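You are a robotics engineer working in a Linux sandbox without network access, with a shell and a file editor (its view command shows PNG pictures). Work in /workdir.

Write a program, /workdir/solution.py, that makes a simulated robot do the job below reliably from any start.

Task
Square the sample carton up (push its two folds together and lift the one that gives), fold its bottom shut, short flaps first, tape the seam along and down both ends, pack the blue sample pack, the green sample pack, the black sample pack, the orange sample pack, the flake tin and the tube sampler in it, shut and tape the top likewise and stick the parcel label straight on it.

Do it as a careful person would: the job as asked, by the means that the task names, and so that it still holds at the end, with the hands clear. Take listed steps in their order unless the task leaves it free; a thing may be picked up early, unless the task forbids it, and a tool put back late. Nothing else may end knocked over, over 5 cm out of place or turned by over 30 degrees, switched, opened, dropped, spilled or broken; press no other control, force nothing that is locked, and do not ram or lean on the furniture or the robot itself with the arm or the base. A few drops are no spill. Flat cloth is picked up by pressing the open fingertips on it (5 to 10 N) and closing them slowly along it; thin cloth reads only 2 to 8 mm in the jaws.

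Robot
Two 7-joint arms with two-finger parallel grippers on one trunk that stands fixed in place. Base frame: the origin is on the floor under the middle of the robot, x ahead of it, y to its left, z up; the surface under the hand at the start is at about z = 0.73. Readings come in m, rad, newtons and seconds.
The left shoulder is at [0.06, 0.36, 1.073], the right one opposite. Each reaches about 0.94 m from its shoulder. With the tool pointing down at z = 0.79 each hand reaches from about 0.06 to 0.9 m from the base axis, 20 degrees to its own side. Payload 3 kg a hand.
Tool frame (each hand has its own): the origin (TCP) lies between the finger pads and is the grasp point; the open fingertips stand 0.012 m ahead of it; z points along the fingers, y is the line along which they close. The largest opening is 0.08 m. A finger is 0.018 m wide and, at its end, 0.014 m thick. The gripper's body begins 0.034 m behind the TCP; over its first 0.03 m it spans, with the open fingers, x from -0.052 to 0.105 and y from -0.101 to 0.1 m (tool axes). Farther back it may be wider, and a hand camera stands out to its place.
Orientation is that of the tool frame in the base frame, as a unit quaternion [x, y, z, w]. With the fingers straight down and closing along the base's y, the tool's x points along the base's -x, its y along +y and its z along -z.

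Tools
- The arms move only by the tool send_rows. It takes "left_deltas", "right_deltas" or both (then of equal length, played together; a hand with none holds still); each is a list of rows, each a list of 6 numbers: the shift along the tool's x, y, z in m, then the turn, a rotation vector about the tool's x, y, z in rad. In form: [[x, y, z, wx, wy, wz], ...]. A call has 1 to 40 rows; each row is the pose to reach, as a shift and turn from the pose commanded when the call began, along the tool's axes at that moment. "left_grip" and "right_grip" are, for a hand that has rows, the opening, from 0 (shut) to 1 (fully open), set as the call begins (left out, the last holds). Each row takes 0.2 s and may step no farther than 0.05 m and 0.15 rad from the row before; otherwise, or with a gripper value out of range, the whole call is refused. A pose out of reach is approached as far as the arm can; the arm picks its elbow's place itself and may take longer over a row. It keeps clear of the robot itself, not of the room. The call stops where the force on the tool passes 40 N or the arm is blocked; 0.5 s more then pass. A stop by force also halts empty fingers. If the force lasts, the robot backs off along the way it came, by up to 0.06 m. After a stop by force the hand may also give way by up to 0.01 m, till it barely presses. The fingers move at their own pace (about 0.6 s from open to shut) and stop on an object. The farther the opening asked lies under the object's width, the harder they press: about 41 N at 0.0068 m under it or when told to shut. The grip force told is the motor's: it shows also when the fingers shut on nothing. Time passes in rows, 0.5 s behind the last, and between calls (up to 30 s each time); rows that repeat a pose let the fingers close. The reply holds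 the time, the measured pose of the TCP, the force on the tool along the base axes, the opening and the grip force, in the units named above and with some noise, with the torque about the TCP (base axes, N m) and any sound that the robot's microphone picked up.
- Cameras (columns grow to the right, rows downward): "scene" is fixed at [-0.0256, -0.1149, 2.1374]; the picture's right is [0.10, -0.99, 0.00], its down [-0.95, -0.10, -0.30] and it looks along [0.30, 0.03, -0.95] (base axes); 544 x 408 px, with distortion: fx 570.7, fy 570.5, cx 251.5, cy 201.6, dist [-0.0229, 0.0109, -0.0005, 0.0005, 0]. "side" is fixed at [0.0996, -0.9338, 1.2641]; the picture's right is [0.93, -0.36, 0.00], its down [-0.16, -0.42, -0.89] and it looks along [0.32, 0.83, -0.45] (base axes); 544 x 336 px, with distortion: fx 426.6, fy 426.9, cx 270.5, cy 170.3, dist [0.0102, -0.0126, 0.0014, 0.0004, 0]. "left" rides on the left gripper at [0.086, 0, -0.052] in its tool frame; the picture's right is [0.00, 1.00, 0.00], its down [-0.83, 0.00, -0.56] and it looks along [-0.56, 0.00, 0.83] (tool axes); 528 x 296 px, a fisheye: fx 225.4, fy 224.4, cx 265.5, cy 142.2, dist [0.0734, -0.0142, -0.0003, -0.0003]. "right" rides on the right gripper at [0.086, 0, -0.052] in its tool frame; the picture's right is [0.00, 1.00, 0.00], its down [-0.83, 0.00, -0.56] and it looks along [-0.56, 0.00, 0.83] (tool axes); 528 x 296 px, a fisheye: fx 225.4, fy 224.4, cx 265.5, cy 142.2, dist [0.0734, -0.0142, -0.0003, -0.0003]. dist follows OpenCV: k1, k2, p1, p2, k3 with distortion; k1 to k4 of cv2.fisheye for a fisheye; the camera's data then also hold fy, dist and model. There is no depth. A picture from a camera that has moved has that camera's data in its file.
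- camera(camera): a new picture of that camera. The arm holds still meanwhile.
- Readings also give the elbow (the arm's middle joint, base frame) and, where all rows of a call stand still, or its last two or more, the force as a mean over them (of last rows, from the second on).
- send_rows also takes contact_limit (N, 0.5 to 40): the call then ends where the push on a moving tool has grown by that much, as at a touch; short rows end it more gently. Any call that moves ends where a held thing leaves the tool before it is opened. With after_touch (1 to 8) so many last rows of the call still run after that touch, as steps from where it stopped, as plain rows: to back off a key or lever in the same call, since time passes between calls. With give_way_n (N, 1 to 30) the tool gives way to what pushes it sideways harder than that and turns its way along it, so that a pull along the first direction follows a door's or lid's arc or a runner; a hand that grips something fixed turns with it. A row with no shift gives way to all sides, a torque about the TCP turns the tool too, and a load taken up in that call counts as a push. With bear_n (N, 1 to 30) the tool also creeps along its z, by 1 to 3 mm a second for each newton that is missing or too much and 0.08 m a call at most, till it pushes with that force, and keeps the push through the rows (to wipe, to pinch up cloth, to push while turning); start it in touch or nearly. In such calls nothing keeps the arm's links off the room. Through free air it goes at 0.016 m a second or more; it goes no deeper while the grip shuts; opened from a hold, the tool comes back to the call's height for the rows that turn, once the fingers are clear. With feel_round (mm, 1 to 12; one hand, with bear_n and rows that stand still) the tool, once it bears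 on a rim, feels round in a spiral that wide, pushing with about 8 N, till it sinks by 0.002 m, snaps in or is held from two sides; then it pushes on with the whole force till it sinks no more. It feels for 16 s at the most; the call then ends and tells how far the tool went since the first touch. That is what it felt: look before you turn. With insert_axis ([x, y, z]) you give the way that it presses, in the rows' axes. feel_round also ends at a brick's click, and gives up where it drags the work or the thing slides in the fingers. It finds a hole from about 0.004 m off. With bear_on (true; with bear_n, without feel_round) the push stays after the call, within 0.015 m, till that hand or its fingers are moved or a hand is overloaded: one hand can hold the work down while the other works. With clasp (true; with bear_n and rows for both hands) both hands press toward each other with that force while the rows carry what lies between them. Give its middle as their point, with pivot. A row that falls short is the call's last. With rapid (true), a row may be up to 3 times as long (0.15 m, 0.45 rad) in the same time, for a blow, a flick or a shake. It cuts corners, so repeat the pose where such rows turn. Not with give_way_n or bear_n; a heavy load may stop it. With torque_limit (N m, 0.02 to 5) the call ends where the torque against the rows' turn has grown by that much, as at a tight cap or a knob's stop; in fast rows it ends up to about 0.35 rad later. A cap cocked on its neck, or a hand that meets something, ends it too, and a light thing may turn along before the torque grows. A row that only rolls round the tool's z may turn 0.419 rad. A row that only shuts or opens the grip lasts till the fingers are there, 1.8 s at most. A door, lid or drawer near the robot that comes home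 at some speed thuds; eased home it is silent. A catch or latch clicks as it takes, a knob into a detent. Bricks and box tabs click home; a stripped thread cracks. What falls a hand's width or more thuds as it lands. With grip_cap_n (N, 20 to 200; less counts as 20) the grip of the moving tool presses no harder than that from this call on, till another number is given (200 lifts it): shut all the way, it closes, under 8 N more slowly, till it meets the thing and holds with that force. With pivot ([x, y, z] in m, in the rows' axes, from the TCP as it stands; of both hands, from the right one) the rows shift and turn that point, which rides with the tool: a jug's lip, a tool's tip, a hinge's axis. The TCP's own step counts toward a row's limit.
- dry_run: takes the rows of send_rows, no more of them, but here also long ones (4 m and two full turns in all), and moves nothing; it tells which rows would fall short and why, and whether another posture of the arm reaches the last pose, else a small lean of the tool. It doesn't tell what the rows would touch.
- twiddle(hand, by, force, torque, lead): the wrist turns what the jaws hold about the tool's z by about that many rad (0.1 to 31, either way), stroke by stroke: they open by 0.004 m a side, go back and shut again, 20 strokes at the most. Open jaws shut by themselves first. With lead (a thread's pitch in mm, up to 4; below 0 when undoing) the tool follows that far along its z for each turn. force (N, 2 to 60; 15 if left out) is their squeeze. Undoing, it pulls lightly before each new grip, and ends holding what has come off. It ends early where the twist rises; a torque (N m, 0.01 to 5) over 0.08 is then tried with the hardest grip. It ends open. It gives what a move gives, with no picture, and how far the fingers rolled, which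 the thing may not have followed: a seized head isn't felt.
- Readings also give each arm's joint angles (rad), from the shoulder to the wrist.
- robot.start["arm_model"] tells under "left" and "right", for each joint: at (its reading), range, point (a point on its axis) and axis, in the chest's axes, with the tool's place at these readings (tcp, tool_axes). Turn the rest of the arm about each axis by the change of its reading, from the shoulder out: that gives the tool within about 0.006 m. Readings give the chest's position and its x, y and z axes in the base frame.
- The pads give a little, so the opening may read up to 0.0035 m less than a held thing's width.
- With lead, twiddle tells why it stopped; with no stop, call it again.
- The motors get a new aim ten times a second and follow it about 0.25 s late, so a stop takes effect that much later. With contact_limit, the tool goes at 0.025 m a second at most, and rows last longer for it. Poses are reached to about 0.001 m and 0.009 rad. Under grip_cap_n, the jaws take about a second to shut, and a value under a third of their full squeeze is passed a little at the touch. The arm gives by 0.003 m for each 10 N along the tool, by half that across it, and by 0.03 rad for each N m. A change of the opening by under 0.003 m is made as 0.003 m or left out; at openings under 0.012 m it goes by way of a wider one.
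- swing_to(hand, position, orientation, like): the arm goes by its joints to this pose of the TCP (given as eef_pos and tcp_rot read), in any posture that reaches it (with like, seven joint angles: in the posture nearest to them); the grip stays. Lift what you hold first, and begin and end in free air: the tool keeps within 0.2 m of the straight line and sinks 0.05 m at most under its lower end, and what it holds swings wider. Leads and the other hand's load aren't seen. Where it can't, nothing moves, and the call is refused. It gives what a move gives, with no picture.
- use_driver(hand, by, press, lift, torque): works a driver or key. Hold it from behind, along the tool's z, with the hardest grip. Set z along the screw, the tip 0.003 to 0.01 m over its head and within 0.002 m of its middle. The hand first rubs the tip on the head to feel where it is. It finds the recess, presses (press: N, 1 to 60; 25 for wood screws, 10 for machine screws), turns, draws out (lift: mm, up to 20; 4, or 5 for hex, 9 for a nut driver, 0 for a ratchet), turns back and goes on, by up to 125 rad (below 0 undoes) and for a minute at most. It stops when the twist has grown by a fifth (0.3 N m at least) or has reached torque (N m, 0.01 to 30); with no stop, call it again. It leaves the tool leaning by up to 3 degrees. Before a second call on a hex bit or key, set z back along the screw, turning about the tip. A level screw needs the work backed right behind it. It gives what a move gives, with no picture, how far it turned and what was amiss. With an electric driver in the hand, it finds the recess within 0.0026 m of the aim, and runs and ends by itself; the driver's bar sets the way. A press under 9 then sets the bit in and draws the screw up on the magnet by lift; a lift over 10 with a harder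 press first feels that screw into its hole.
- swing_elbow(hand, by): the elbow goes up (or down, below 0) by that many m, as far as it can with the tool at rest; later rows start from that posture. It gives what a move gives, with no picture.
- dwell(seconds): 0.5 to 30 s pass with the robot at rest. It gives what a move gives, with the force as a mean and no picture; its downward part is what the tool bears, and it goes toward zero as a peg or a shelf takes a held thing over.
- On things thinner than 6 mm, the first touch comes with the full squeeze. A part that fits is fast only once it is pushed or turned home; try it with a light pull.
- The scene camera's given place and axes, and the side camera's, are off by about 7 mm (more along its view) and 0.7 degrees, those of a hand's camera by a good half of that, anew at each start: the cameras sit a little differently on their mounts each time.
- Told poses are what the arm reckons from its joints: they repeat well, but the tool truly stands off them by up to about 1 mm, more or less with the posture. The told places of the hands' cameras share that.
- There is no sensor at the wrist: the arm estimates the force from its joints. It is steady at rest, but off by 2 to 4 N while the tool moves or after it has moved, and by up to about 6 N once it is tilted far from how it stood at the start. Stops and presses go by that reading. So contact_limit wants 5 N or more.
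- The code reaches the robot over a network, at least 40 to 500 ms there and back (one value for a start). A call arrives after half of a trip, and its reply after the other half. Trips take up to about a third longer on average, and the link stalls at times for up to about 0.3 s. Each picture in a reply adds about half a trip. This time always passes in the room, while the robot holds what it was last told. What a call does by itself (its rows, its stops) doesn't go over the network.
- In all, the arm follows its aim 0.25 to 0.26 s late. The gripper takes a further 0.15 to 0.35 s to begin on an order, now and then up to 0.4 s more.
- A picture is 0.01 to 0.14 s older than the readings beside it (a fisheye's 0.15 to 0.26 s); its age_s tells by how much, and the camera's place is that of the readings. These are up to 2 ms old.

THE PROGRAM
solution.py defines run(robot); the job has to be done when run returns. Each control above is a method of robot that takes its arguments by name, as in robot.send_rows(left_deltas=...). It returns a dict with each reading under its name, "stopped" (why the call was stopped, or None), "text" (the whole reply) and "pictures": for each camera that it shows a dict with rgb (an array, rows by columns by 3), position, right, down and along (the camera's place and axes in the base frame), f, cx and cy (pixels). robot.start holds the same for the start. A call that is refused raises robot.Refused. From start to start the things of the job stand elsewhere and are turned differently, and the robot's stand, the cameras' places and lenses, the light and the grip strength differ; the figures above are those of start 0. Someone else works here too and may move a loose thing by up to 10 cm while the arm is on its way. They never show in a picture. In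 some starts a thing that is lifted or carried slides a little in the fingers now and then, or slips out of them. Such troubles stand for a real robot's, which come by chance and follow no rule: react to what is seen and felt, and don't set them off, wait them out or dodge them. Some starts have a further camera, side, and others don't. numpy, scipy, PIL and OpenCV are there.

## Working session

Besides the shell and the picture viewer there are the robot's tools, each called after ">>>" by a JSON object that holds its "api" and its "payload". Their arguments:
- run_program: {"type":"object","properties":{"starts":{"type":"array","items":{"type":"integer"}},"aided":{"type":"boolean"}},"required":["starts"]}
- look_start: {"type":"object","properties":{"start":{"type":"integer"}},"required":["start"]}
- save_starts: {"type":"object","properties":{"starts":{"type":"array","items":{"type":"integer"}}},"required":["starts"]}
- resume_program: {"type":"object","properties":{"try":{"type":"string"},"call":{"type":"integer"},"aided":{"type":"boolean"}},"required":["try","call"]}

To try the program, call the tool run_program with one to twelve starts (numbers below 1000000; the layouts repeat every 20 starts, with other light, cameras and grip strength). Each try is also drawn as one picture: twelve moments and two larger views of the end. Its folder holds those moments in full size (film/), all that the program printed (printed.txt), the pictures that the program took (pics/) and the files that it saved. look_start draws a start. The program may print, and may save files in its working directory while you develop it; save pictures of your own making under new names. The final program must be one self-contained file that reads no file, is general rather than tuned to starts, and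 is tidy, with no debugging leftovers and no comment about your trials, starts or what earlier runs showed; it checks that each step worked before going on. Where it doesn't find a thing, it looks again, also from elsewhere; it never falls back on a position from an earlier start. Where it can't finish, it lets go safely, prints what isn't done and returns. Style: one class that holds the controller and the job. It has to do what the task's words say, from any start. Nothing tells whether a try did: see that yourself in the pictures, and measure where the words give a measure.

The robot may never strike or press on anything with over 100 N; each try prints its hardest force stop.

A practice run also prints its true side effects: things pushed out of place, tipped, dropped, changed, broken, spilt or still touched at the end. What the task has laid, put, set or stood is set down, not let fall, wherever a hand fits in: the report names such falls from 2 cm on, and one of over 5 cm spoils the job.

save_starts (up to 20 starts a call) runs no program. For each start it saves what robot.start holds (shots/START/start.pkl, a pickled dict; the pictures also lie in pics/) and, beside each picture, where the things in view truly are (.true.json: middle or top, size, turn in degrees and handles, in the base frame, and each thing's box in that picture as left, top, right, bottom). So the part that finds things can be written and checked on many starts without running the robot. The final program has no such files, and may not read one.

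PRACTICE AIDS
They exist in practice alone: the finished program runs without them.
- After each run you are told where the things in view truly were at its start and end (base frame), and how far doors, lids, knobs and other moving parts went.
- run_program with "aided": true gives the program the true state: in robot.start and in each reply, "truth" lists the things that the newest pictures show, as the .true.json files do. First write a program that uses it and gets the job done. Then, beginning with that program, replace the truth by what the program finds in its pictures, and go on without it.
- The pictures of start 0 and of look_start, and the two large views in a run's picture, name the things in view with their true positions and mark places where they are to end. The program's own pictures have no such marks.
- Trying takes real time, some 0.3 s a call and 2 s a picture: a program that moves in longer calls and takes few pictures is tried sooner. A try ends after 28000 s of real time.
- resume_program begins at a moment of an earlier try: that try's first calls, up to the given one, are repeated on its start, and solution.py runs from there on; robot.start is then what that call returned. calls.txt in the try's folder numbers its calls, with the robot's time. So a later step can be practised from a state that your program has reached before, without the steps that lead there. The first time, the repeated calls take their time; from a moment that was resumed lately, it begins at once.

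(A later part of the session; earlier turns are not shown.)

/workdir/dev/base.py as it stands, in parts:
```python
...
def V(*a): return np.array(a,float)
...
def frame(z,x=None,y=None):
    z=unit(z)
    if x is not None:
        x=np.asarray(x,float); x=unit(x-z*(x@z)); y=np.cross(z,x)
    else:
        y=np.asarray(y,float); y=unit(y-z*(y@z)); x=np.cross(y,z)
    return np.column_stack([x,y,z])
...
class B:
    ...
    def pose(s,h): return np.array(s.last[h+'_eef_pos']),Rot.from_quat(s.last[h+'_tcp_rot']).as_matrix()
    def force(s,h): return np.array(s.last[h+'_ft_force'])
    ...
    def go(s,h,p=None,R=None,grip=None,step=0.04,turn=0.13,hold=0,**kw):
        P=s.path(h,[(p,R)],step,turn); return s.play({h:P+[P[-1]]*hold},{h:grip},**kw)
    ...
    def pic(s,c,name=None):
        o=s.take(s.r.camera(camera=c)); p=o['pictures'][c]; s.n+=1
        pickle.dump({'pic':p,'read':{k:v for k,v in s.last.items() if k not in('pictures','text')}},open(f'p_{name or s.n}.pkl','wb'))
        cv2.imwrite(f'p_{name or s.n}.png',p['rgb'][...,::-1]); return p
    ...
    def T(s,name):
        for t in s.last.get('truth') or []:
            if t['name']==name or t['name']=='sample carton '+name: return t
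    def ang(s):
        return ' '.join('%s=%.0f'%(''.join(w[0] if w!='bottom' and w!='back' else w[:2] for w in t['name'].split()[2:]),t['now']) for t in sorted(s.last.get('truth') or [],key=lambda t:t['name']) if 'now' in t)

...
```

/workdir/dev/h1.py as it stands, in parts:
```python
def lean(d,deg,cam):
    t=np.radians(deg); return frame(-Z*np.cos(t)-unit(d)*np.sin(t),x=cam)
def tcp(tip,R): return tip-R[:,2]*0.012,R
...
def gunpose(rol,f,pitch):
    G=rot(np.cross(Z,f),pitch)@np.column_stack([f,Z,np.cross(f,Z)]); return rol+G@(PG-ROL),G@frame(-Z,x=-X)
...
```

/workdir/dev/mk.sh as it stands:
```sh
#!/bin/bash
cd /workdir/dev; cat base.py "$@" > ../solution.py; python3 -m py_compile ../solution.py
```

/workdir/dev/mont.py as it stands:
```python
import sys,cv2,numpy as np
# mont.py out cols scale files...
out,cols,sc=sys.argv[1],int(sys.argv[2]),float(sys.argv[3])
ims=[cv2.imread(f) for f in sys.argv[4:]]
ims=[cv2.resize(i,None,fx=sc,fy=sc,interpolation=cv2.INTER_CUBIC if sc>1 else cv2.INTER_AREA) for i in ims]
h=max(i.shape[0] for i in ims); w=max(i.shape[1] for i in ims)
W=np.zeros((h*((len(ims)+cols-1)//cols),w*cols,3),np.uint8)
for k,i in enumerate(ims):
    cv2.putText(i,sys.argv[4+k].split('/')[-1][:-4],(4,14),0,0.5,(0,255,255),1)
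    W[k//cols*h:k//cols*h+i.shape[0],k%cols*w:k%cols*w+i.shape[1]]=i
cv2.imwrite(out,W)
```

```bash
cd /workdir/dev; cat base.py; echo ------; cat h1.py; echo ------; cat e18.py; echo -----; cat e19.py
```

```text
import numpy as np, cv2, json, pickle, time
from scipy.spatial.transform import Rotation as Rot
np.set_printoptions(precision=4, suppress=True, linewidth=200)
X,Y,Z=np.eye(3)
def V(*a): return np.array(a,float)
def unit(v):
    v=np.asarray(v,float); return v/np.linalg.norm(v)
def rot(axis,deg): return Rot.from_rotvec(unit(axis)*np.radians(deg)).as_matrix()
def rv(R): return Rot.from_matrix(R).as_rotvec()
def frame(z,x=None,y=None):
    z=unit(z)
    if x is not None:
        x=np.asarray(x,float); x=unit(x-z*(x@z)); y=np.cross(z,x)
    else:
        y=np.asarray(y,float); y=unit(y-z*(y@z)); x=np.cross(y,z)
    return np.column_stack([x,y,z])
DOWN=frame(-Z,x=-X)
CAM_P=V(0.086,0,-0.052); CAM_R=np.column_stack([[0,1,0],[-0.828,0,-0.5607],[-0.5607,0,0.828]])
class B:
    def __init__(s,robot):
        s.r=robot; s.last=robot.start; s.cmd={}; s.n=0; s.truth={}
        for h in('left','right'): s.sync(h)
        s.take(robot.start)
    def take(s,o):
        s.last={**s.last,**o}
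        odd=[l for l in o.get('text','').split('\n') if l and not l.startswith(('t:','left_','right_','chest','taken','right joints','left joints','truth','stops so far'))]
        if odd: print('   !',' / '.join(odd)[:260])
        for t in (o.get('truth') or []):
            if isinstance(t,dict): s.truth[t['name']]=t
        return o
    def pose(s,h): return np.array(s.last[h+'_eef_pos']),Rot.from_quat(s.last[h+'_tcp_rot']).as_matrix()
    def force(s,h): return np.array(s.last[h+'_ft_force'])
    def sync(s,h): s.cmd[h]=s.pose(h)
    def path(s,h,way,step,turn):
        p,R=s.cmd[h]; out=[]
        for p1,R1 in way:
            p1=p if p1 is None else np.asarray(p1,float); R1=R if R1 is None else R1
            w=rv(R.T@R1); n=max(1,int(np.ceil(max(np.linalg.norm(p1-p)/step,np.linalg.norm(w)/turn)-1e-9)))
            out+=[(p+(p1-p)*k/n,R@Rot.from_rotvec(w*k/n).as_matrix()) for k in range(1,n+1)]
            p,R=p1,R1
        return out
    def play(s,paths,grips={},**kw):
        n=max(len(p) for p in paths.values())
        paths={h:p+[p[-1]]*(n-len(p)) for h,p in paths.items()}
        for i in range(0,n,40):
            a=dict(kw)
            for h,P in paths.items():
                p0,R0=s.cmd[h]
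                a[h+'_deltas']=[[*map(float,R0.T@(p-p0)),*map(float,rv(R0.T@R))] for p,R in P[i:i+40]]
                if grips.get(h) is not None: a[h+'_grip']=float(grips[h])
            o=s.take(s.r.send_rows(**a))
            if 'out of reach' in o['text']:
                raise RuntimeError('short '+o['text'][-300:])
            if o['stopped'] or 'bear_n' in kw or 'give_way_n' in kw:
                for h in paths: s.sync(h)
                if o['stopped']:
                    return o
            else:
                for h,P in paths.items(): s.cmd[h]=P[i:i+40][-1]
        return o
    def go(s,h,p=None,R=None,grip=None,step=0.04,turn=0.13,hold=0,**kw):
        P=s.path(h,[(p,R)],step,turn); return s.play({h:P+[P[-1]]*hold},{h:grip},**kw)
    def way(s,h,way,grip=None,step=0.04,turn=0.13,hold=0,**kw):
        P=s.path(h,way,step,turn); return s.play({h:P+[P[-1]]*hold},{h:grip},**kw)
    def both(s,wl,wr,gl=None,gr=None,step=0.04,turn=0.13,hold=0,**kw):
        P={'left':s.path('left',wl,step,turn),'right':s.path('right',wr,step,turn)}
        n=max(map(len,P.values()))+hold
        return s.play({h:p+[p[-1]]*(n-len(p)) for h,p in P.items()},{'left':gl,'right':gr},**kw)
    def grip(s,h,g,n=4,**kw): return s.play({h:[s.cmd[h]]*n},{h:g},**kw)
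    def swing(s,h,p,R,**kw):
        o=s.take(s.r.swing_to(hand=h,position=[float(v) for v in p],orientation=[float(v) for v in Rot.from_matrix(R).as_quat()],**kw)); s.sync(h); return o
    def campose(s,eye,target,down):
        z=unit(np.subtract(target,eye)); C=frame(z,y=down); R=C@CAM_R.T
        u,_,vt=np.linalg.svd(R); R=u@vt
        return np.asarray(eye)-R@CAM_P,R
    def pic(s,c,name=None):
        o=s.take(s.r.camera(camera=c)); p=o['pictures'][c]; s.n+=1
        pickle.dump({'pic':p,'read':{k:v for k,v in s.last.items() if k not in('pictures','text')}},open(f'p_{name or s.n}.pkl','wb'))
        cv2.imwrite(f'p_{name or s.n}.png',p['rgb'][...,::-1]); return p
    def rep(s,tag,hs=('left','right')):
        print(tag,'t=%.1f'%s.last['t'],*[f"| {h[0]} p{s.pose(h)[0]} err{(s.pose(h)[0]-s.cmd[h][0])*1000} {np.degrees(np.linalg.norm(rv(s.pose(h)[1].T@s.cmd[h][1]))):.1f}d F{s.force(h)} o{s.last[h+'_opening']:.4f}" for h in hs])
    def tr(s,*keys):
        print('  TR',[(n.replace('sample carton','c'),t.get('now',None) if 'now' in t else (t.get('centre',t.get('top')),t.get('yaw'),t.get('tilt'))) for n,t in s.truth.items() if any(k in n for k in keys)])
    def T(s,name):
        for t in s.last.get('truth') or []:
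            if t['name']==name or t['name']=='sample carton '+name: return t
    def ang(s):
        return ' '.join('%s=%.0f'%(''.join(w[0] if w!='bottom' and w!='back' else w[:2] for w in t['name'].split()[2:]),t['now']) for t in sorted(s.last.get('truth') or [],key=lambda t:t['name']) if 'now' in t)

    def box(s):
        c=s.T('sample carton'); w=s.T('back wall')
        return c,w
------
def lean(d,deg,cam):
    t=np.radians(deg); return frame(-Z*np.cos(t)-unit(d)*np.sin(t),x=cam)
def tcp(tip,R): return tip-R[:,2]*0.012,R
def carton(b):
    for cam in('side','scene','left','right'):
        b.pic(cam,'tmp'); c=b.T('sample carton'); i=b.T('inside')
        if c and i: break
    o=V(*i['top'][:2],c['centre'][2]); a=np.radians(c['yaw']); e=V(np.cos(a),np.sin(a),0)
    if e[1]+e[0]<0: e=-e
    return o+Z*0.0505,e,np.cross(Z,e)
def side(o,d,pts,ln):
    R=lean(d,ln,d); return [tcp(o+d*s+Z*z,R) for s,z in pts]
def arc(w,ths,r=0.05): return [(w-r*np.sin(t)+0.013*np.cos(t),0.004+r*np.cos(t)+0.006*np.sin(t)) for t in np.radians(ths)]
ROL=V(0.234,-0.033,0); PG=V(0.044,0,-0.002)
def gunpose(rol,f,pitch):
    G=rot(np.cross(Z,f),pitch)@np.column_stack([f,Z,np.cross(f,Z)]); return rol+G@(PG-ROL),G@frame(-Z,x=-X)
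def tapes(b): return [t for t in b.last.get('truth') or [] if 'tape' in t['name']]
------
def run(robot):
    b=B(robot)
    o,e,n=carton(b); print(o,e,b.ang()); E=np.c_[e,n,Z]
    def st(tag): print(tag,b.ang(),'FL',(b.force('left')@E).round(1),'FR',(b.force('right')@E).round(1),b.last['stopped'] or '')
    RL=lean(-e,15,-e)
    b.go('left',*tcp(o-e*0.085+Z*0.1,RL),grip=0.7); b.go('left',*tcp(o-e*0.085+Z*0.012,RL),step=0.008,hold=1)
    b.go('left',hold=12,bear_n=15,bear_on=True); st('bear'); print((b.pose('left')[0]-o)@E)
    b.pic('scene'); g=b.truth['red tape gun']; a=np.radians(g['yaw']); ex=V(np.cos(a),np.sin(a),0); ey=np.cross(Z,ex); H=V(*g['handles'][0])
    G0=np.column_stack([ex,ey,Z]); R=frame(-Z,x=-ex); p=H+G0@PG
    b.go('right',p+Z*0.07,R,grip=0.6); b.go('right',p,R,step=0.015,hold=3)
    b.grip('right',0,n=7)
    b.way('right',[(p+Z*0.07,R),(p+V(0.1,0.03,0.3),R)],step=0.02,hold=2); b.rep('up',['right']); b.pic('right','h0')
    rol=o+e*0.15
    b.go('right',*gunpose(rol+Z*0.08-n*0.05,e,92),step=0.03,turn=0.1,hold=2); b.rep('up45',['right']); print(b.last['right_joint angles'])
    rol=o+e*0.14-Z*0.05
    b.way('right',[gunpose(rol+Z*0.08,e,92),gunpose(rol,e,92)],step=0.02,hold=3); f0=b.force('right'); b.pic('side','s0'); b.pic('right','h1'); st('near')
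    for k in range(12):
        rol=rol-e*0.002; b.go('right',*gunpose(rol,e,92),hold=3); f=(b.force('right')-f0)@E; print((rol-o)@E,f.round(1))
        if f[0]>5: break
    b.pic('side','s1'); b.pic('right','h2'); print(tapes(b))
    for k in range(4):
        rol=rol+Z*0.0125; b.go('right',*gunpose(rol,e,92),step=0.003,hold=3); f=(b.force('right')-f0)@E; print((rol-o)@E,f.round(1))
    b.pic('side','s2'); b.pic('right','h3'); b.pic('left','l3'); print(tapes(b),b.ang())
-----
def run(robot):
    b=B(robot)
    o=V(0.479,-0.069,0.9115); e=V(np.cos(np.radians(50)),np.sin(np.radians(50)),0); n=np.cross(Z,e); E=np.c_[e,n,Z]
    def st(tag): print(tag,b.ang(),'FL',(b.force('left')@E).round(1),'FR',(b.force('right')@E).round(1),b.last['stopped'] or '')
    p,R=b.pose('right'); G=R@frame(-Z,x=-X).T; rol=p-G@(PG-ROL); print((rol-o)@E,np.degrees(np.arcsin(-G[2,0])))
    for s,z,pt in ((0.123,0.008,85),(0.117,0.013,80),(0.105,0.014,70),(0.085,0.013,62),(0.065,0.012,60)):
        b.go('right',*gunpose(o+e*s+Z*z,e,pt),step=0.003,turn=0.03,hold=3); st((s,z))
    b.pic('scene','c0'); print(tapes(b))
    RL=lean(n,45,n*-1); 
    b.go('left',b.pose('left')[0]+Z*0.05+n*0.03)
    p,R=b.campose(o+n*0.2+e*0.17+Z*0.1,o+e*0.1,-Z)
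    b.go('left',o+n*0.2+Z*0.15); b.go('left',*b.campose(o+n*0.16+e*0.2+Z*0.08,o+e*0.11,e*-1-n)); b.pic('left','l0'); st('look')
    b.pic('scene','c1'); print(tapes(b))
```

View /workdir/runs/023_start6/film.png

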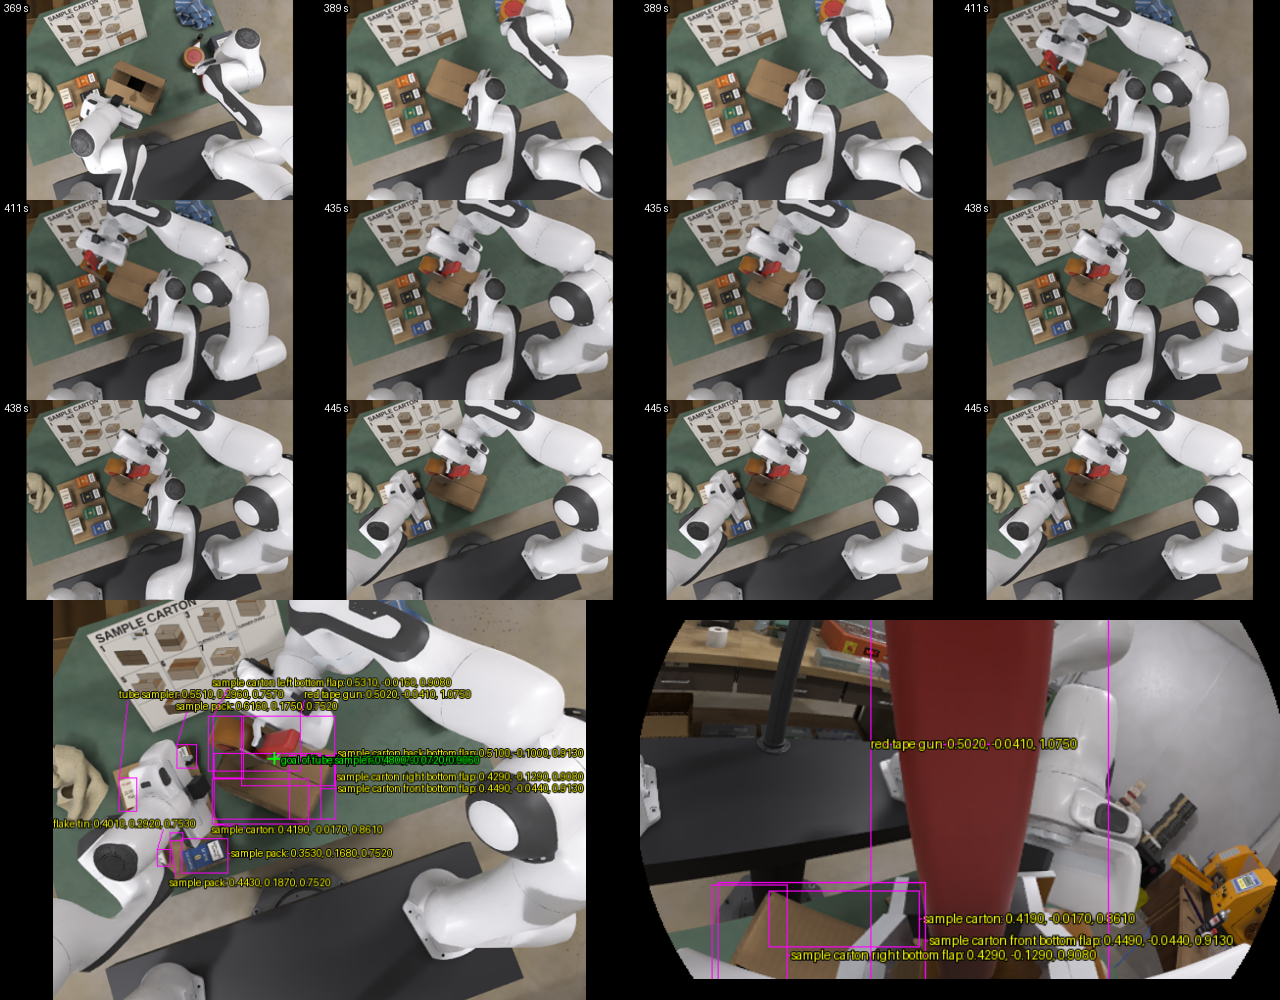

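```bash
cd /workdir; cat runs/023_start6/printed.txt; tail -5 runs/023_start6/calls.txt; python dev/mont.py v/m.png 2 1.4 runs/023_start6/p_c0.png runs/023_start6/p_c1.png runs/023_start6/p_l0.png
```

```text
[ 0.1258  0.0116 -0.0008] 89.18999606809966
   ! heard: rip
(0.123, 0.008) babof=88 baw=90 fbof=86 rbof=90 rtf=-0 rw=90 FL [-3.9  0.6  8.9] FR [ 0.4  0.3 -2.8] 
(0.117, 0.013) babof=89 baw=90 fbof=89 rbof=90 rtf=-0 rw=90 FL [-3.6  0.7  5.9] FR [-0.5  0.4 -0.6] 
(0.105, 0.014) babof=90 baw=90 fbof=89 rbof=90 rtf=-0 rw=90 FL [-3.4  0.9  5.4] FR [-2.4 -0.1 -4.7] 
(0.085, 0.013) babof=89 baw=90 fbof=89 rbof=90 rtf=-0 rw=90 FL [-3.1  0.6  5.4] FR [-3.4  0.6 -2.1] 
   ! heard: rip
(0.065, 0.012) babof=89 baw=90 fbof=89 rbof=90 rtf=-0 rw=90 FL [-3.1  0.7  5.3] FR [-2.6  2.  -0.2] 
[{'name': 'red tape gun', 'centre': [0.502, -0.041, 1.075], 'size': [0.307, 0.125, 0.058], 'yaw': 51.0, 'tilt': 91, 'foot_top_z': [0.91, 1.24], 'handles': [[0.464, -0.088, 1.149]]}]
look babof=89 fbof=89 lbof=90 ltf=0 lw=90 rbof=90 FL [ 0.3 -2.  -1.1] FR [-3.3  0.6 -0.6] 
[{'name': 'red tape gun', 'centre': [0.502, -0.041, 1.075], 'size': [0.307, 0.125, 0.058], 'yaw': 51.0, 'tilt': 91, 'foot_top_z': [0.91, 1.24], 'handles': [[0.464, -0.088, 1.149]]}]
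201 439.2 s send_rows
202 440.8 s send_rows
203 445.2 s send_rows
204 445.3 s camera
205 445.4 s camera
```

View /workdir/v/m.png

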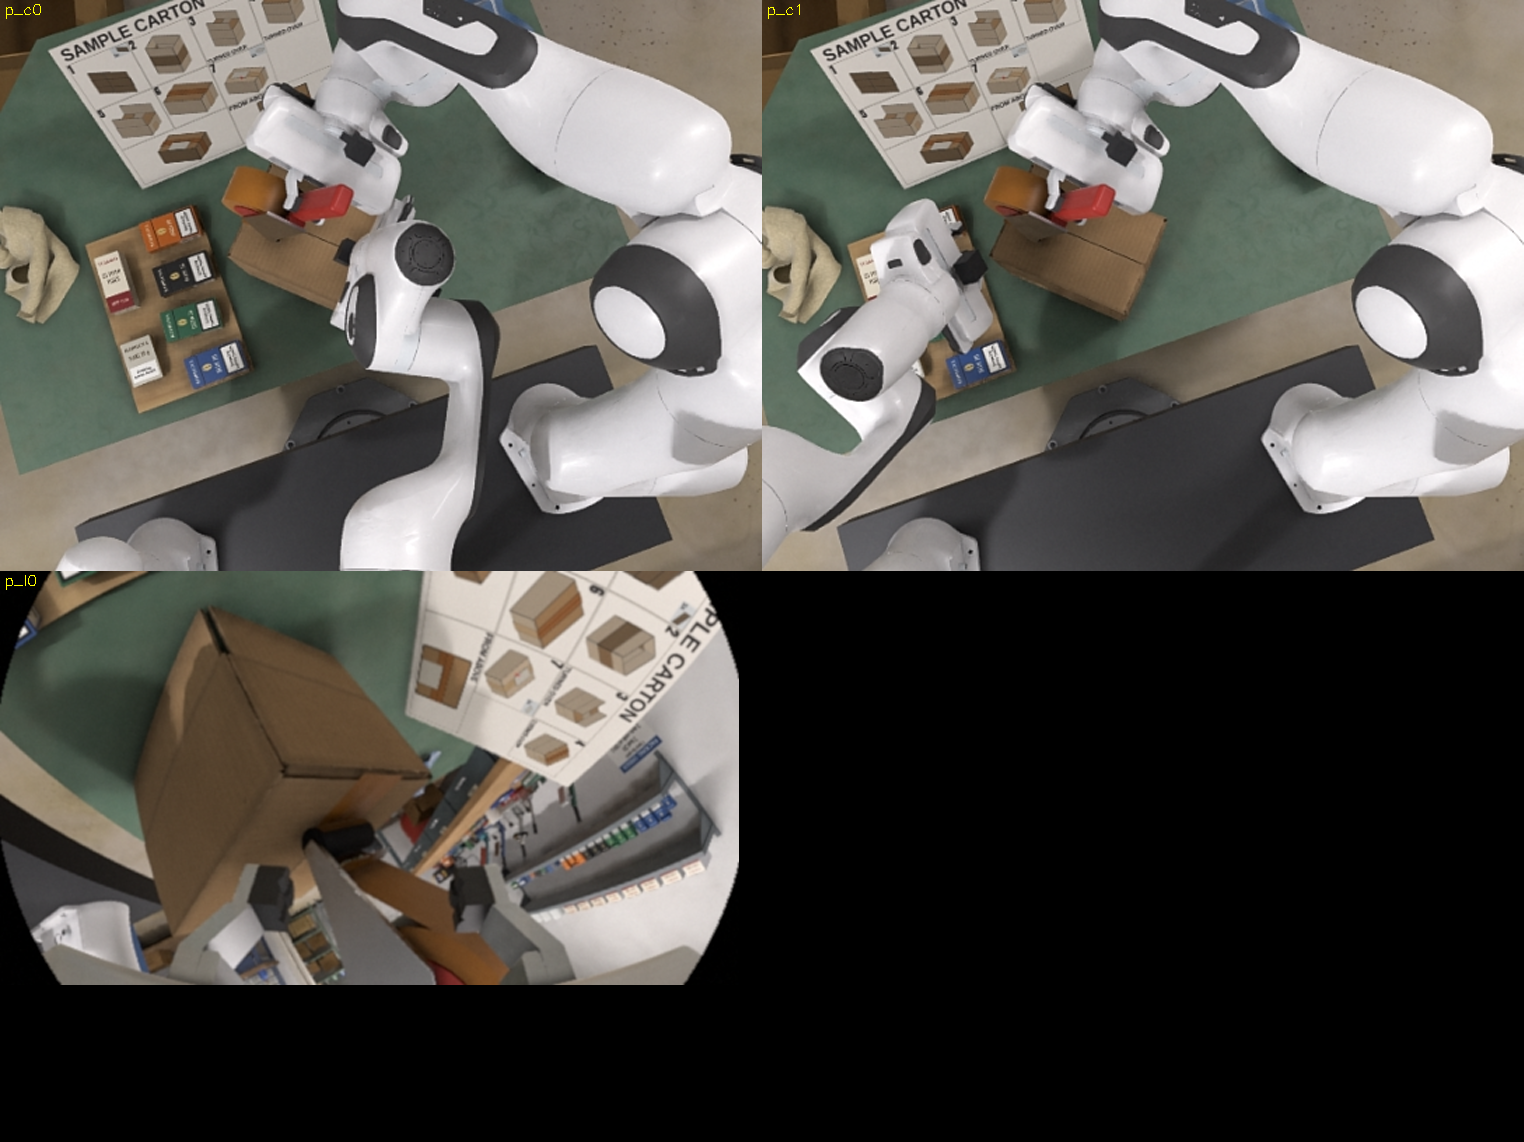

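```bash
cd /workdir; python -c "
import cv2
a=cv2.imread('runs/023_start6/p_l0.png')[10:280,80:380]
a=cv2.resize(a,None,fx=4,fy=4,interpolation=cv2.INTER_CUBIC); a=cv2.convertScaleAbs(a,alpha=1.6); cv2.imwrite('v/m.png',a[::-1,::-1])"; ls runs/022_start6; cat runs/022_start6/printed.txt
```

```text
calls.txt
film
film.png
p_2.pkl
p_2.png
p_h0.pkl
p_h0.png
p_h1.pkl
p_h1.png
p_h2.pkl
p_h2.png
p_h3.pkl
p_h3.png
p_l3.pkl
p_l3.png
p_s0.pkl
p_s0.png
p_s1.pkl
p_s1.png
p_s2.pkl
p_s2.png
p_tmp.pkl
p_tmp.png
pics
printed.txt
solution.py
[ 0.468  -0.058   0.9115] [ 0.682   0.7314 -0.    ] babof=42 fbof=47 lbof=87 lw=90 rbof=87 rw=90
bear babof=90 baw=90 fbof=90 lbof=90 rbof=90 rtf=-0 rw=90 FL [-6.1  0.4 11.9] FR [-0.7  1.6  0.9] 
[-0.087  -0.0011  0.0166]
up t=389.4 | r p[ 0.5576 -0.384   1.0567] err[ 0.0282  0.1236 -0.3   ] 0.2d F[-0.8 -2.2 -1.8] o0.0219
   ! the right upper arm leant on something, up to 27 N / stopped in row 19 (right hand): the arm was blocked (upper arm on the other arm); the commanded pose is now the measured one
up45 t=394.3 | r p[0.6314 0.0472 1.1787] err[0. 0. 0.] 0.0d F[-2.1 -2.2 -4.2] o0.0219
[0.049, 0.986, 0.571, 0.846, 1.009, 1.918, 1.421]
   ! the right upper arm leant on something, up to 8 N
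near babof=88 baw=90 fbof=86 rbof=90 rtf=-0 rw=90 FL [0.9 0.8 6.9] FR [-2.  -1.4 -2.6] 
[ 0.138  0.    -0.05 ] [-0.2  0.5 -0.6]
[ 0.136  0.    -0.05 ] [-0.1  0.7 -1.1]
[ 0.134  0.    -0.05 ] [-0.3  0.5 -1.1]
[ 0.132  0.    -0.05 ] [-0.6 -0.7 -1.1]
[ 0.13  0.   -0.05] [ 1.1  0.7 -1.8]
[ 0.128  0.    -0.05 ] [ 2.8  1.2 -1.2]
[ 0.126  0.    -0.05 ] [ 3.1  0.6 -1. ]
[ 0.124  0.    -0.05 ] [ 4.5  0.3 -0.4]
[ 0.122  0.    -0.05 ] [ 4.8  0.5 -1.3]
[ 0.12  0.   -0.05] [ 5.9  0.  -1.3]
[{'name': 'red tape gun', 'centre': [0.585, 0.077, 1.003], 'size': [0.307, 0.125, 0.058], 'yaw': 133.0, 'tilt': 95, 'foot_top_z': [0.847, 1.159], 'handles': [[0.579, 0.058, 1.096]]}]
[ 0.12    0.     -0.0375] [ 5.7  1.5 -2.7]
[ 0.12   0.    -0.025] [ 5.2  2.4 -3.4]
[ 0.12    0.     -0.0125] [4.3 0.7 0.3]
[ 0.12  0.   -0.  ] [ 4.5  2.2 -1.3]
[{'name': 'red tape gun', 'centre': [0.585, 0.076, 1.053], 'size': [0.307, 0.125, 0.058], 'yaw': 134.0, 'tilt': 95, 'foot_top_z': [0.897, 1.209], 'handles': [[0.58, 0.057, 1.146]]}] babof=88 baw=90 fbof=86 rbof=90 rtf=-0 rw=90
```

View /workdir/v/m.png

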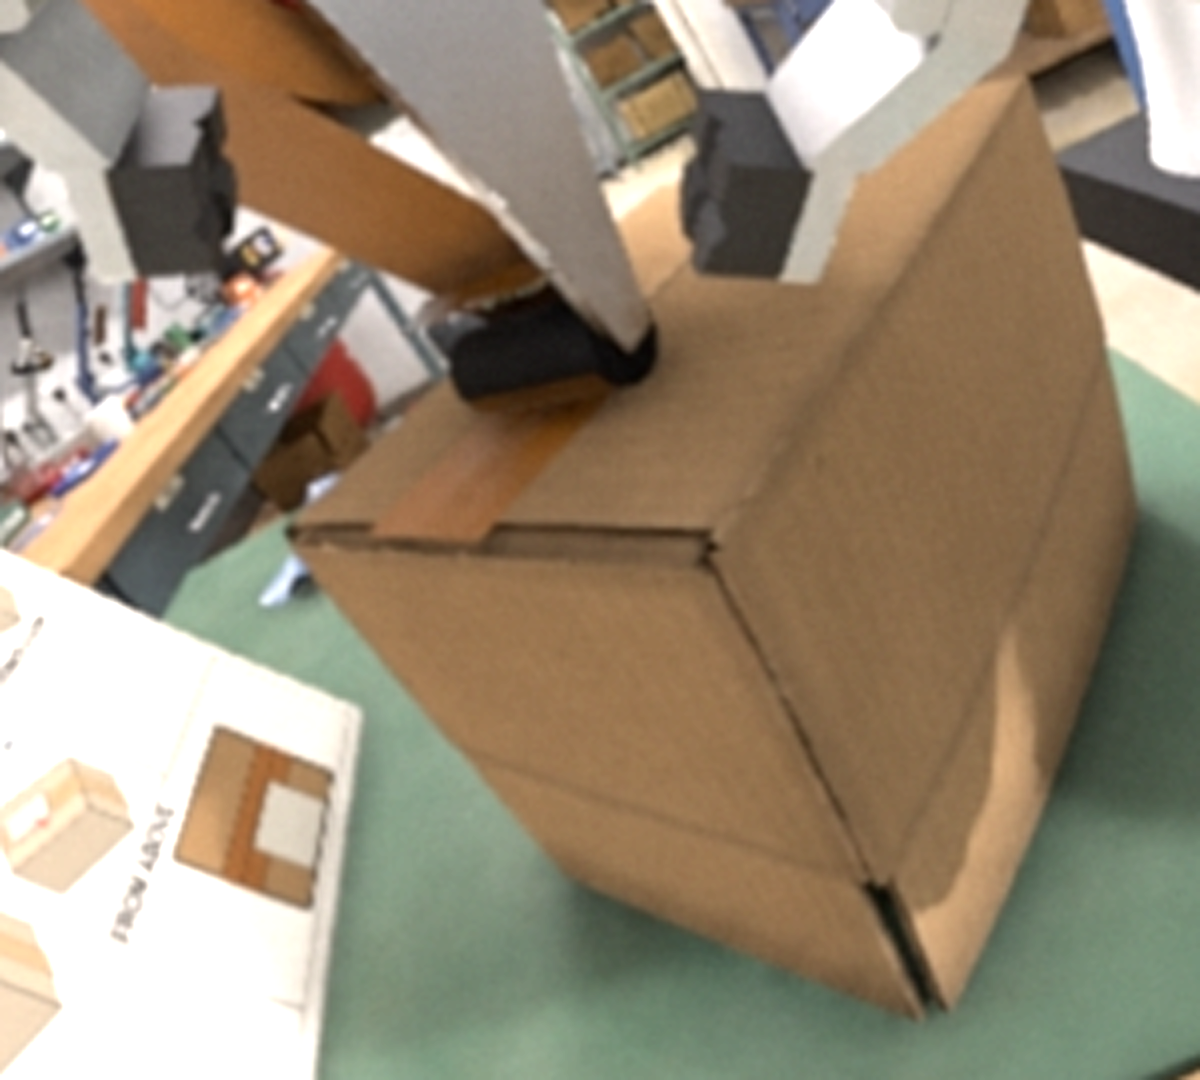

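```bash
cd /workdir; python - <<'E'
import cv2,numpy as np
ims=[cv2.imread(f'runs/022_start6/p_{n}.png') for n in('s1','s2')]
print(ims[0].shape)
cv2.imwrite('v/m.png',np.hstack([cv2.resize(a,None,fx=1.45,fy=1.45,interpolation=cv2.INTER_CUBIC) for a in ims]))
E
cat runs/022_start6/calls.txt | sed -n 160,200p | tr '\n' ';'
```

```text
(336, 544, 3)
160 369.1 s camera;161 369.2 s camera;162 369.3 s camera;163 372.6 s send_rows;164 375.6 s send_rows;165 378.7 s send_rows;166 378.8 s camera;167 380.4 s send_rows;168 382.6 s send_rows;169 385.0 s send_rows;170 389.4 s send_rows;171 389.4 s camera;172 394.3 s send_rows;173 397.0 s send_rows;174 397.1 s camera;175 397.2 s camera;176 398.7 s send_rows;177 400.1 s send_rows;178 401.5 s send_rows;179 402.8 s send_rows;180 404.2 s send_rows;181 405.6 s send_rows;182 407.0 s send_rows;183 408.4 s send_rows;184 409.8 s send_rows;185 411.1 s send_rows;186 411.2 s camera;187 411.3 s camera;188 413.6 s send_rows;189 415.7 s send_rows;190 417.9 s send_rows;191 420.1 s send_rows;192 420.2 s camera;193 420.3 s camera;194 420.5 s camera;
```

View /workdir/v/m.png

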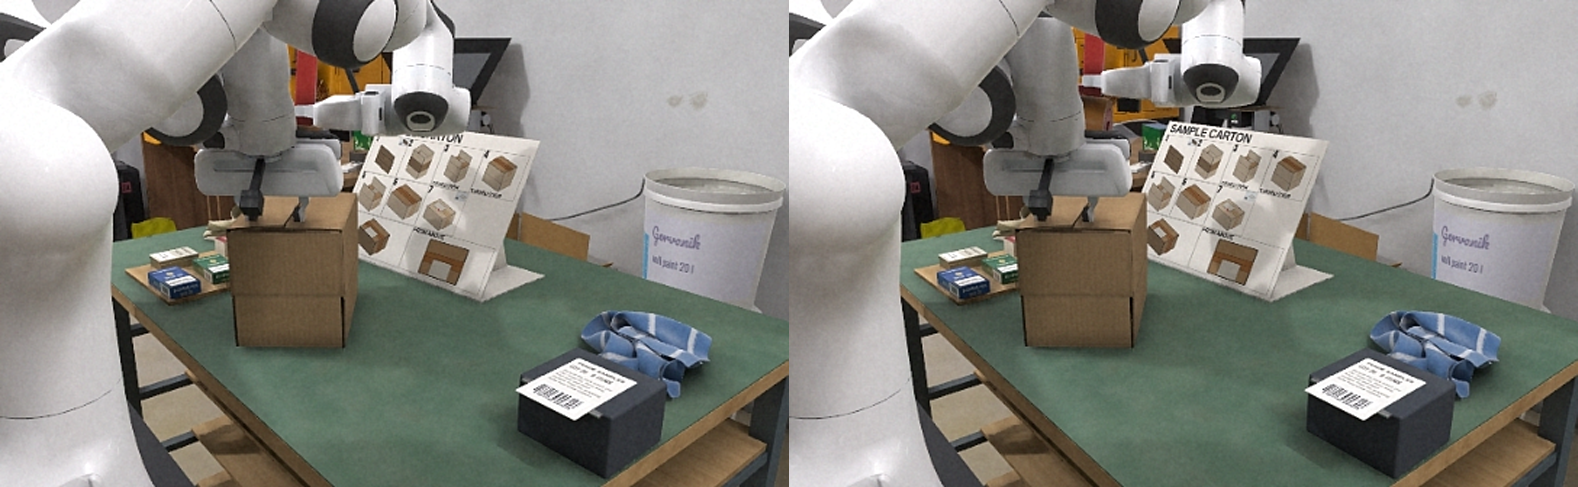

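```bash
cd /workdir/dev; cat > e20.py <<'E'
def run(robot):
    b=B(robot)
    o=V(0.480,-0.072,0.9115); e=V(np.cos(np.radians(48)),np.sin(np.radians(48)),0); n=np.cross(Z,e); E=np.c_[e,n,Z]
    def st(tag): print(tag,'FL',(b.force('left')@E).round(1),'FR',(b.force('right')@E).round(1),b.last['stopped'] or '')
    def where():
        b.pic('side','tmp'); c=b.T('sample carton'); i=b.T('inside'); print('  carton',c and ((V(*c['centre'])-o)@E,c['yaw']),b.ang())
    st('start')
    for s,z,pt in ((0.06,0.009,55),(0.03,0.009,50),(0.0,0.009,45),(-0.05,0.009,35),(-0.10,0.009,25)):
        b.go('right',*gunpose(o+e*s+Z*z,e,pt),step=0.005,turn=0.03,hold=3); st((s,z))
    where()
    RL=lean(n,20,-n)
    RL=frame(RL[:,2],x=n)
    b.go('left',b.pose('left')[0]+Z*0.05)
    b.go('left',*tcp(o+e*0.07+n*0.05+Z*0.06,RL),grip=0.5); b.go('left',*tcp(o+e*0.07+n*0.05+Z*0.008,RL),step=0.01,hold=1)
    b.go('left',hold=12,bear_n=15,bear_on=True); st('bear')
    for s,z,pt in ((-0.118,0.011,20),(-0.127,0.006,20),(-0.128,-0.004,20),(-0.127,-0.025,20),(-0.127,-0.055,20)):
        b.go('right',*gunpose(o+e*s+Z*z,e,pt),step=0.003,turn=0.03,hold=3); st((s,z))
    where(); b.pic('side','s0')
    for s,z,pt in ((-0.128,-0.055,40),(-0.129,-0.055,50),(-0.13,-0.055,58),(-0.132,-0.055,66),(-0.135,-0.06,75),(-0.15,-0.06,75)):
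        b.go('right',*gunpose(o+e*s+Z*z,e,pt),step=0.003,turn=0.05,hold=3); st((s,z,pt))
    b.pic('side','s1')
    b.go('right',*gunpose(o-e*0.16+Z*0.1,e,60),step=0.01,hold=3); st('up'); where(); b.pic('side','s2'); b.pic('left','l2')
E
./mk.sh h1.py e20.py
```

```text
(no output)
```

>>> {"api": "resume_program", "payload": {"try": "023_start6", "call": 205, "aided": true}}

```text
start 6: the program crashed; ended at 469 s after 8 calls; force stops 0; side effects: wj gun is still touched; picture: runs/024_start6/film.png
truly, at the start (base frame, m): sample carton middle [0.462, -0.043, 0.732], turned -86.0 degrees; sample pack middle [0.351, 0.16, 0.752], turned 0.0 degrees; sample carton inside top [0.417, -0.046, 0.813], turned -86.0 degrees; sample pack middle [0.439, 0.16, 0.752], turned 0.0 degrees; sample pack middle [0.527, 0.16, 0.752], turned 0.0 degrees; sample pack middle [0.615, 0.16, 0.752], turned 0.0 degrees; flake tin middle [0.402, 0.282, 0.753], turned -90.0 degrees; tube sampler middle [0.552, 0.282, 0.757], turned -90.0 degrees; parcel label middle [0.527, -0.57, 0.805], turned -89.0 degrees; sample board middle [0.482, 0.212, 0.735], turned -90.0 degrees; sample carton back top flap middle [0.564, -0.196, 0.741], turned to 0.1 degrees (shut 90.0, open 0.0); sample carton back wall middle [0.473, -0.202, 0.741], turned to 178.0 degrees (shut 90.0, open 0.0); red tape gun middle [0.509, -0.404, 0.759], turned -8.0 degrees; sample carton right wall middle [0.475, -0.237, 0.735], turned to 2.0 degrees (shut 90.0, open 0.0); muslin middle [0.663, 0.44, 0.752], its own corners [[0.67, 0.476, 0.731], [0.763, 0.472, 0.75], [0.599, 0.44, 0.772], [0.529, 0.456, 0.735]], 20% lying open; sample carton back bottom flap middle [0.382, -0.209, 0.741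], turned to 0.1 degrees (shut 90.0, open 0.0)
truly, at the end (base frame, m): sample carton middle [0.419, -0.017, 0.861], turned -132.0 degrees; sample pack middle [0.353, 0.168, 0.752], turned 2.0 degrees; sample carton inside top [0.48, -0.072, 0.906], turned -132.0 degrees; sample pack middle [0.443, 0.187, 0.752], turned -2.0 degrees; flake tin middle [0.401, 0.292, 0.753], turned -88.0 degrees; tube sampler middle [0.551, 0.296, 0.757], turned -89.0 degrees; parcel label middle [0.527, -0.57, 0.805], turned -89.0 degrees; red tape gun middle [0.341, -0.226, 1.028], turned 49.0 degrees; sample carton left bottom flap middle [0.531, -0.016, 0.908], turned to 90.0 degrees (shut 90.0, open 0.0); sample carton front bottom flap middle [0.449, -0.044, 0.912], turned to 90.3 degrees (shut 90.0, open 0.0); sample carton back bottom flap middle [0.51, -0.1, 0.912], turned to 90.3 degrees (shut 90.0, open 0.0); sample carton right bottom flap middle [0.429, -0.129, 0.908], turned to 90.0 degrees (shut 90.0, open 0.0); sample carton right wall middle [0.401, -0.159, 0.861], turned to 89.6 degrees (shut 90.0, open 0.0); sample carton back wall middle [0.54, -0.127, 0.861], turned to 90.4 degrees (shut 90.0, open 0.0); sample carton front top flap middle [0.42, -0.017, 0.77], turned to 0.7 degrees (shut 90.0, open 0.0); sample carton back top flap middle [0.539, -0.127, 0.77], turned to 1.4 degrees (shut 90.0, open 0.0)
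truly, parts that move: sample carton back top flap turns from 90 (shut) to 0 (open) degrees: 0.1 at the start, 0.1 to 1.4 on the way, 1.4 at the end; sample carton back wall turns from 90 (shut) to 0 (open) degrees: 178 at the start, 90.4 to 178 on the way, 90.4 at the end; sample carton right wall turns from 90 (shut) to 0 (open) degrees: 2 at the start, 2 to 89.6 on the way, 89.6 at the end; sample carton back bottom flap turns from 90 (shut) to 0 (open) degrees: 0.1 at the start, 0.1 to 90.3 on the way, 90.3 at the end; sample carton right bottom flap turns from 90 (shut) to 0 (open) degrees: 89.6 at the start, 89.6 to 90 on the way, 90 at the end; sample carton front bottom flap turns from 90 (shut) to 0 (open) degrees: 86.3 at the start, 86 to 90.3 on the way, 90.3 at the end; sample carton right top flap turns from 90 (shut) to 0 (open) degrees: -0.1 at the start, -0.1 to -0.1 on the way, -0.1 at the end; sample carton left bottom flap turns from 90 (shut) to 0 (open) degrees: 89.7 at the start, 89.7 to 90 on the way, 90 at the end
start FL [-0.6 -1.6 -1.7] FR [-3.   0.4 -1.1] 
(0.06, 0.009) FL [-0.8 -1.7 -0.6] FR [-3.7  0.7 11. ] 
   ! heard: rip, rip
(0.03, 0.009) FL [-0.7 -1.6 -0.7] FR [-2.8  1.9  5.8] 
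   ! heard: rip
(0.0, 0.009) FL [ 0.3 -1.7 -0.5] FR [-2.6  1.6  5.2] 
   ! heard: rip, rip, rip
(-0.05, 0.009) FL [-0.1 -1.1 -0.2] FR [-3.6 -0.4  3.4] 
   ! heard: rip, rip, rip
(-0.1, 0.009) FL [-0.3 -1.  -0.4] FR [-2.  -0.8  4.2] 
  carton (array([ 0.0001,  0.0821, -0.0505]), -132.0) babof=90 fbof=90 ftf=1 lbof=90 lw=90 rbof=90 rw=90
   ! left hand out of reach, approached as far as the arm can: row 6 (row 6: joint 6, 7 at its end (1 is at the shoulder); short by 0.011 m and 0.122 rad)
Traceback (most recent call last):
  File "solution.py", line 123, in run
    b.go('left',*tcp(o+e*0.07+n*0.05+Z*0.06,RL),grip=0.5); b.go('left',*tcp(o+e*0.07+n*0.05+Z*0.008,RL),step=0.01,hold=1)
    ~~~~^^^^^^^^^^^^^^^^^^^^^^^^^^^^^^^^^^^^^^^^^^^^^^^^^
  File "solution.py", line 62, in go
    P=s.path(h,[(p,R)],step,turn); return s.play({h:P+[P[-1]]*hold},{h:grip},**kw)
                                          ~~~~~~^^^^^^^^^^^^^^^^^^^^^^^^^^^^^^^^^^
  File "solution.py", line 53, in play
    raise RuntimeError('short '+o['text'][-300:])
RuntimeError: short t angles: [-0.613, 0.061, 0.447, 2.487, 0.646, 2.053, -0.787]
right_elbow: [0.1571, -0.3851, 1.384]
left joints allow a turn about the tool's z of: [6.109, 0.0]
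chest position: [-0.0, 0.0001, 1.0731]
chest axes: [[1.0, 0.0, 0.0], [0.0, 1.0, 0.0], [0.0, 0.0, 1.0]]
stops so far: 6, the hardest at 56 N
```

```bash
cd /workdir/dev; tail -4 ../runs/024_start6/calls.txt; python - <<'E'
s=open('e20.py').read()
a=s.index("    for s,z,pt in ((0.06"); b=s.index("    RL=lean(n,20")
s=s[:a]+s[b:]
s=s.replace("    RL=frame(RL[:,2],x=n)\n    b.go('left',b.pose('left')[0]+Z*0.05)\n","    RL=frame(RL[:,2],x=-e)\n")
s=s.replace("b.go('left',*tcp(o+e*0.07+n*0.05+Z*0.06,RL),grip=0.5)","b.go('left',*tcp(o+e*0.07+n*0.05+Z*0.06,RL),grip=0.0)")
open('e20.py','w').write(s)
E
./mk.sh h1.py e20.py
```

```text
210 463.0 s send_rows
211 463.1 s camera
212 465.3 s send_rows
213 468.6 s send_rows
```

>>> {"api": "resume_program", "payload": {"try": "024_start6", "call": 212, "aided": true}}

```text
start 6: the program crashed; ended at 469 s after 1 calls; force stops 0; side effects: wj gun is still touched; picture: runs/025_start6/film.png
truly, at the start (base frame, m): sample carton middle [0.462, -0.043, 0.732], turned -86.0 degrees; sample pack middle [0.351, 0.16, 0.752], turned 0.0 degrees; sample carton inside top [0.417, -0.046, 0.813], turned -86.0 degrees; sample pack middle [0.439, 0.16, 0.752], turned 0.0 degrees; sample pack middle [0.527, 0.16, 0.752], turned 0.0 degrees; sample pack middle [0.615, 0.16, 0.752], turned 0.0 degrees; flake tin middle [0.402, 0.282, 0.753], turned -90.0 degrees; tube sampler middle [0.552, 0.282, 0.757], turned -90.0 degrees; parcel label middle [0.527, -0.57, 0.805], turned -89.0 degrees; sample board middle [0.482, 0.212, 0.735], turned -90.0 degrees; sample carton back top flap middle [0.564, -0.196, 0.741], turned to 0.1 degrees (shut 90.0, open 0.0); sample carton back wall middle [0.473, -0.202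, 0.741], turned to 178.0 degrees (shut 90.0, open 0.0); red tape gun middle [0.509, -0.404, 0.759], turned -8.0 degrees; sample carton right wall middle [0.475, -0.237, 0.735], turned to 2.0 degrees (shut 90.0, open 0.0); muslin middle [0.663, 0.44, 0.752], its own corners [[0.67, 0.476, 0.731], [0.763, 0.472, 0.75], [0.599, 0.44, 0.772], [0.529, 0.456, 0.735]], 20% lying open; sample carton back bottom flap middle [0.382, -0.209, 0.741], turned to 0.1 degrees (shut 90.0, open 0.0)
truly, at the end (base frame, m): sample carton middle [0.419, -0.017, 0.861], turned -132.0 degrees; sample pack middle [0.353, 0.168, 0.752], turned 2.0 degrees; sample carton inside top [0.48, -0.072, 0.906], turned -132.0 degrees; sample pack middle [0.443, 0.187, 0.752], turned -2.0 degrees; sample pack middle [0.528, 0.175, 0.752], turned 1.0 degrees; sample pack middle [0.616, 0.175, 0.752], turned 1.0 degrees; flake tin middle [0.401, 0.292, 0.753], turned -88.0 degrees; tube sampler middle [0.551, 0.296, 0.757], turned -89.0 degrees; parcel label middle [0.527, -0.57, 0.805], turned -89.0 degrees; red tape gun middle [0.342, -0.226, 1.028], turned 48.0 degrees; sample carton left bottom flap middle [0.531, -0.016, 0.908], turned to 90.0 degrees (shut 90.0, open 0.0); sample carton front bottom flap middle [0.449, -0.044, 0.912], turned to 90.3 degrees (shut 90.0, open 0.0); sample carton left wall middle [0.558, 0.014, 0.861], turned to 89.6 degrees (shut 90.0, open 0.0); sample carton back bottom flap middle [0.51, -0.1, 0.912], turned to 90.3 degrees (shut 90.0, open 0.0); sample carton right bottom flap middle [0.429, -0.129, 0.908], turned to 90.0 degrees (shut 90.0, open 0.0); sample carton right wall middle [0.401, -0.159, 0.861], turned to 89.6 degrees (shut 90.0, open 0.0)
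truly, parts that move: sample carton back top flap turns from 90 (shut) to 0 (open) degrees: 0.1 at the start, 0.1 to 0.1 on the way, 0.1 at the end; sample carton back wall turns from 90 (shut) to 0 (open) degrees: 178 at the start, 178 to 178 on the way, 178 at the end; sample carton right wall turns from 90 (shut) to 0 (open) degrees: 2 at the start, 2 to 89.6 on the way, 89.6 at the end; sample carton back bottom flap turns from 90 (shut) to 0 (open) degrees: 0.1 at the start, 0.1 to 90.3 on the way, 90.3 at the end; sample carton left bottom flap turns from 90 (shut) to 0 (open) degrees: 89.7 at the start, 89.7 to 90 on the way, 90 at the end; sample carton left wall turns from 90 (shut) to 0 (open) degrees: 89.6 at the start, 89.6 to 89.6 on the way, 89.6 at the end; sample carton front bottom flap turns from 90 (shut) to 0 (open) degrees: 89.2 at the start, 89.2 to 90.3 on the way, 90.3 at the end; sample carton right bottom flap turns from 90 (shut) to 0 (open) degrees: 89.7 at the start, 89.7 to 90 on the way, 90 at the end
start FL [-1.6 -1.8 -1.3] FR [-2.2 -0.9  4.2] 
   ! left hand out of reach, approached as far as the arm can: row 9 (row 9: joint 6, 7 at its end (1 is at the shoulder); short by 0.005 m and 0.14 rad) / heard: rip
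Traceback (most recent call last):
  File "solution.py", line 119, in run
    b.go('left',*tcp(o+e*0.07+n*0.05+Z*0.06,RL),grip=0.0); b.go('left',*tcp(o+e*0.07+n*0.05+Z*0.008,RL),step=0.01,hold=1)
    ~~~~^^^^^^^^^^^^^^^^^^^^^^^^^^^^^^^^^^^^^^^^^^^^^^^^^
  File "solution.py", line 62, in go
    P=s.path(h,[(p,R)],step,turn); return s.play({h:P+[P[-1]]*hold},{h:grip},**kw)
                                          ~~~~~~^^^^^^^^^^^^^^^^^^^^^^^^^^^^^^^^^^
  File "solution.py", line 53, in play
    raise RuntimeError('short '+o['text'][-300:])
RuntimeError: short 487, 0.646, 2.053, -0.785]
right_elbow: [0.1569, -0.385, 1.3838]
left joints allow a turn about the tool's z of: [6.283, 0.0]
chest position: [-0.0001, 0.0003, 1.0731]
chest axes: [[1.0, -0.0002, 0.0002], [0.0002, 1.0, -0.0003], [-0.0002, 0.0003, 1.0]]
heard: rip
stops so far: 6, the hardest at 56 N
```

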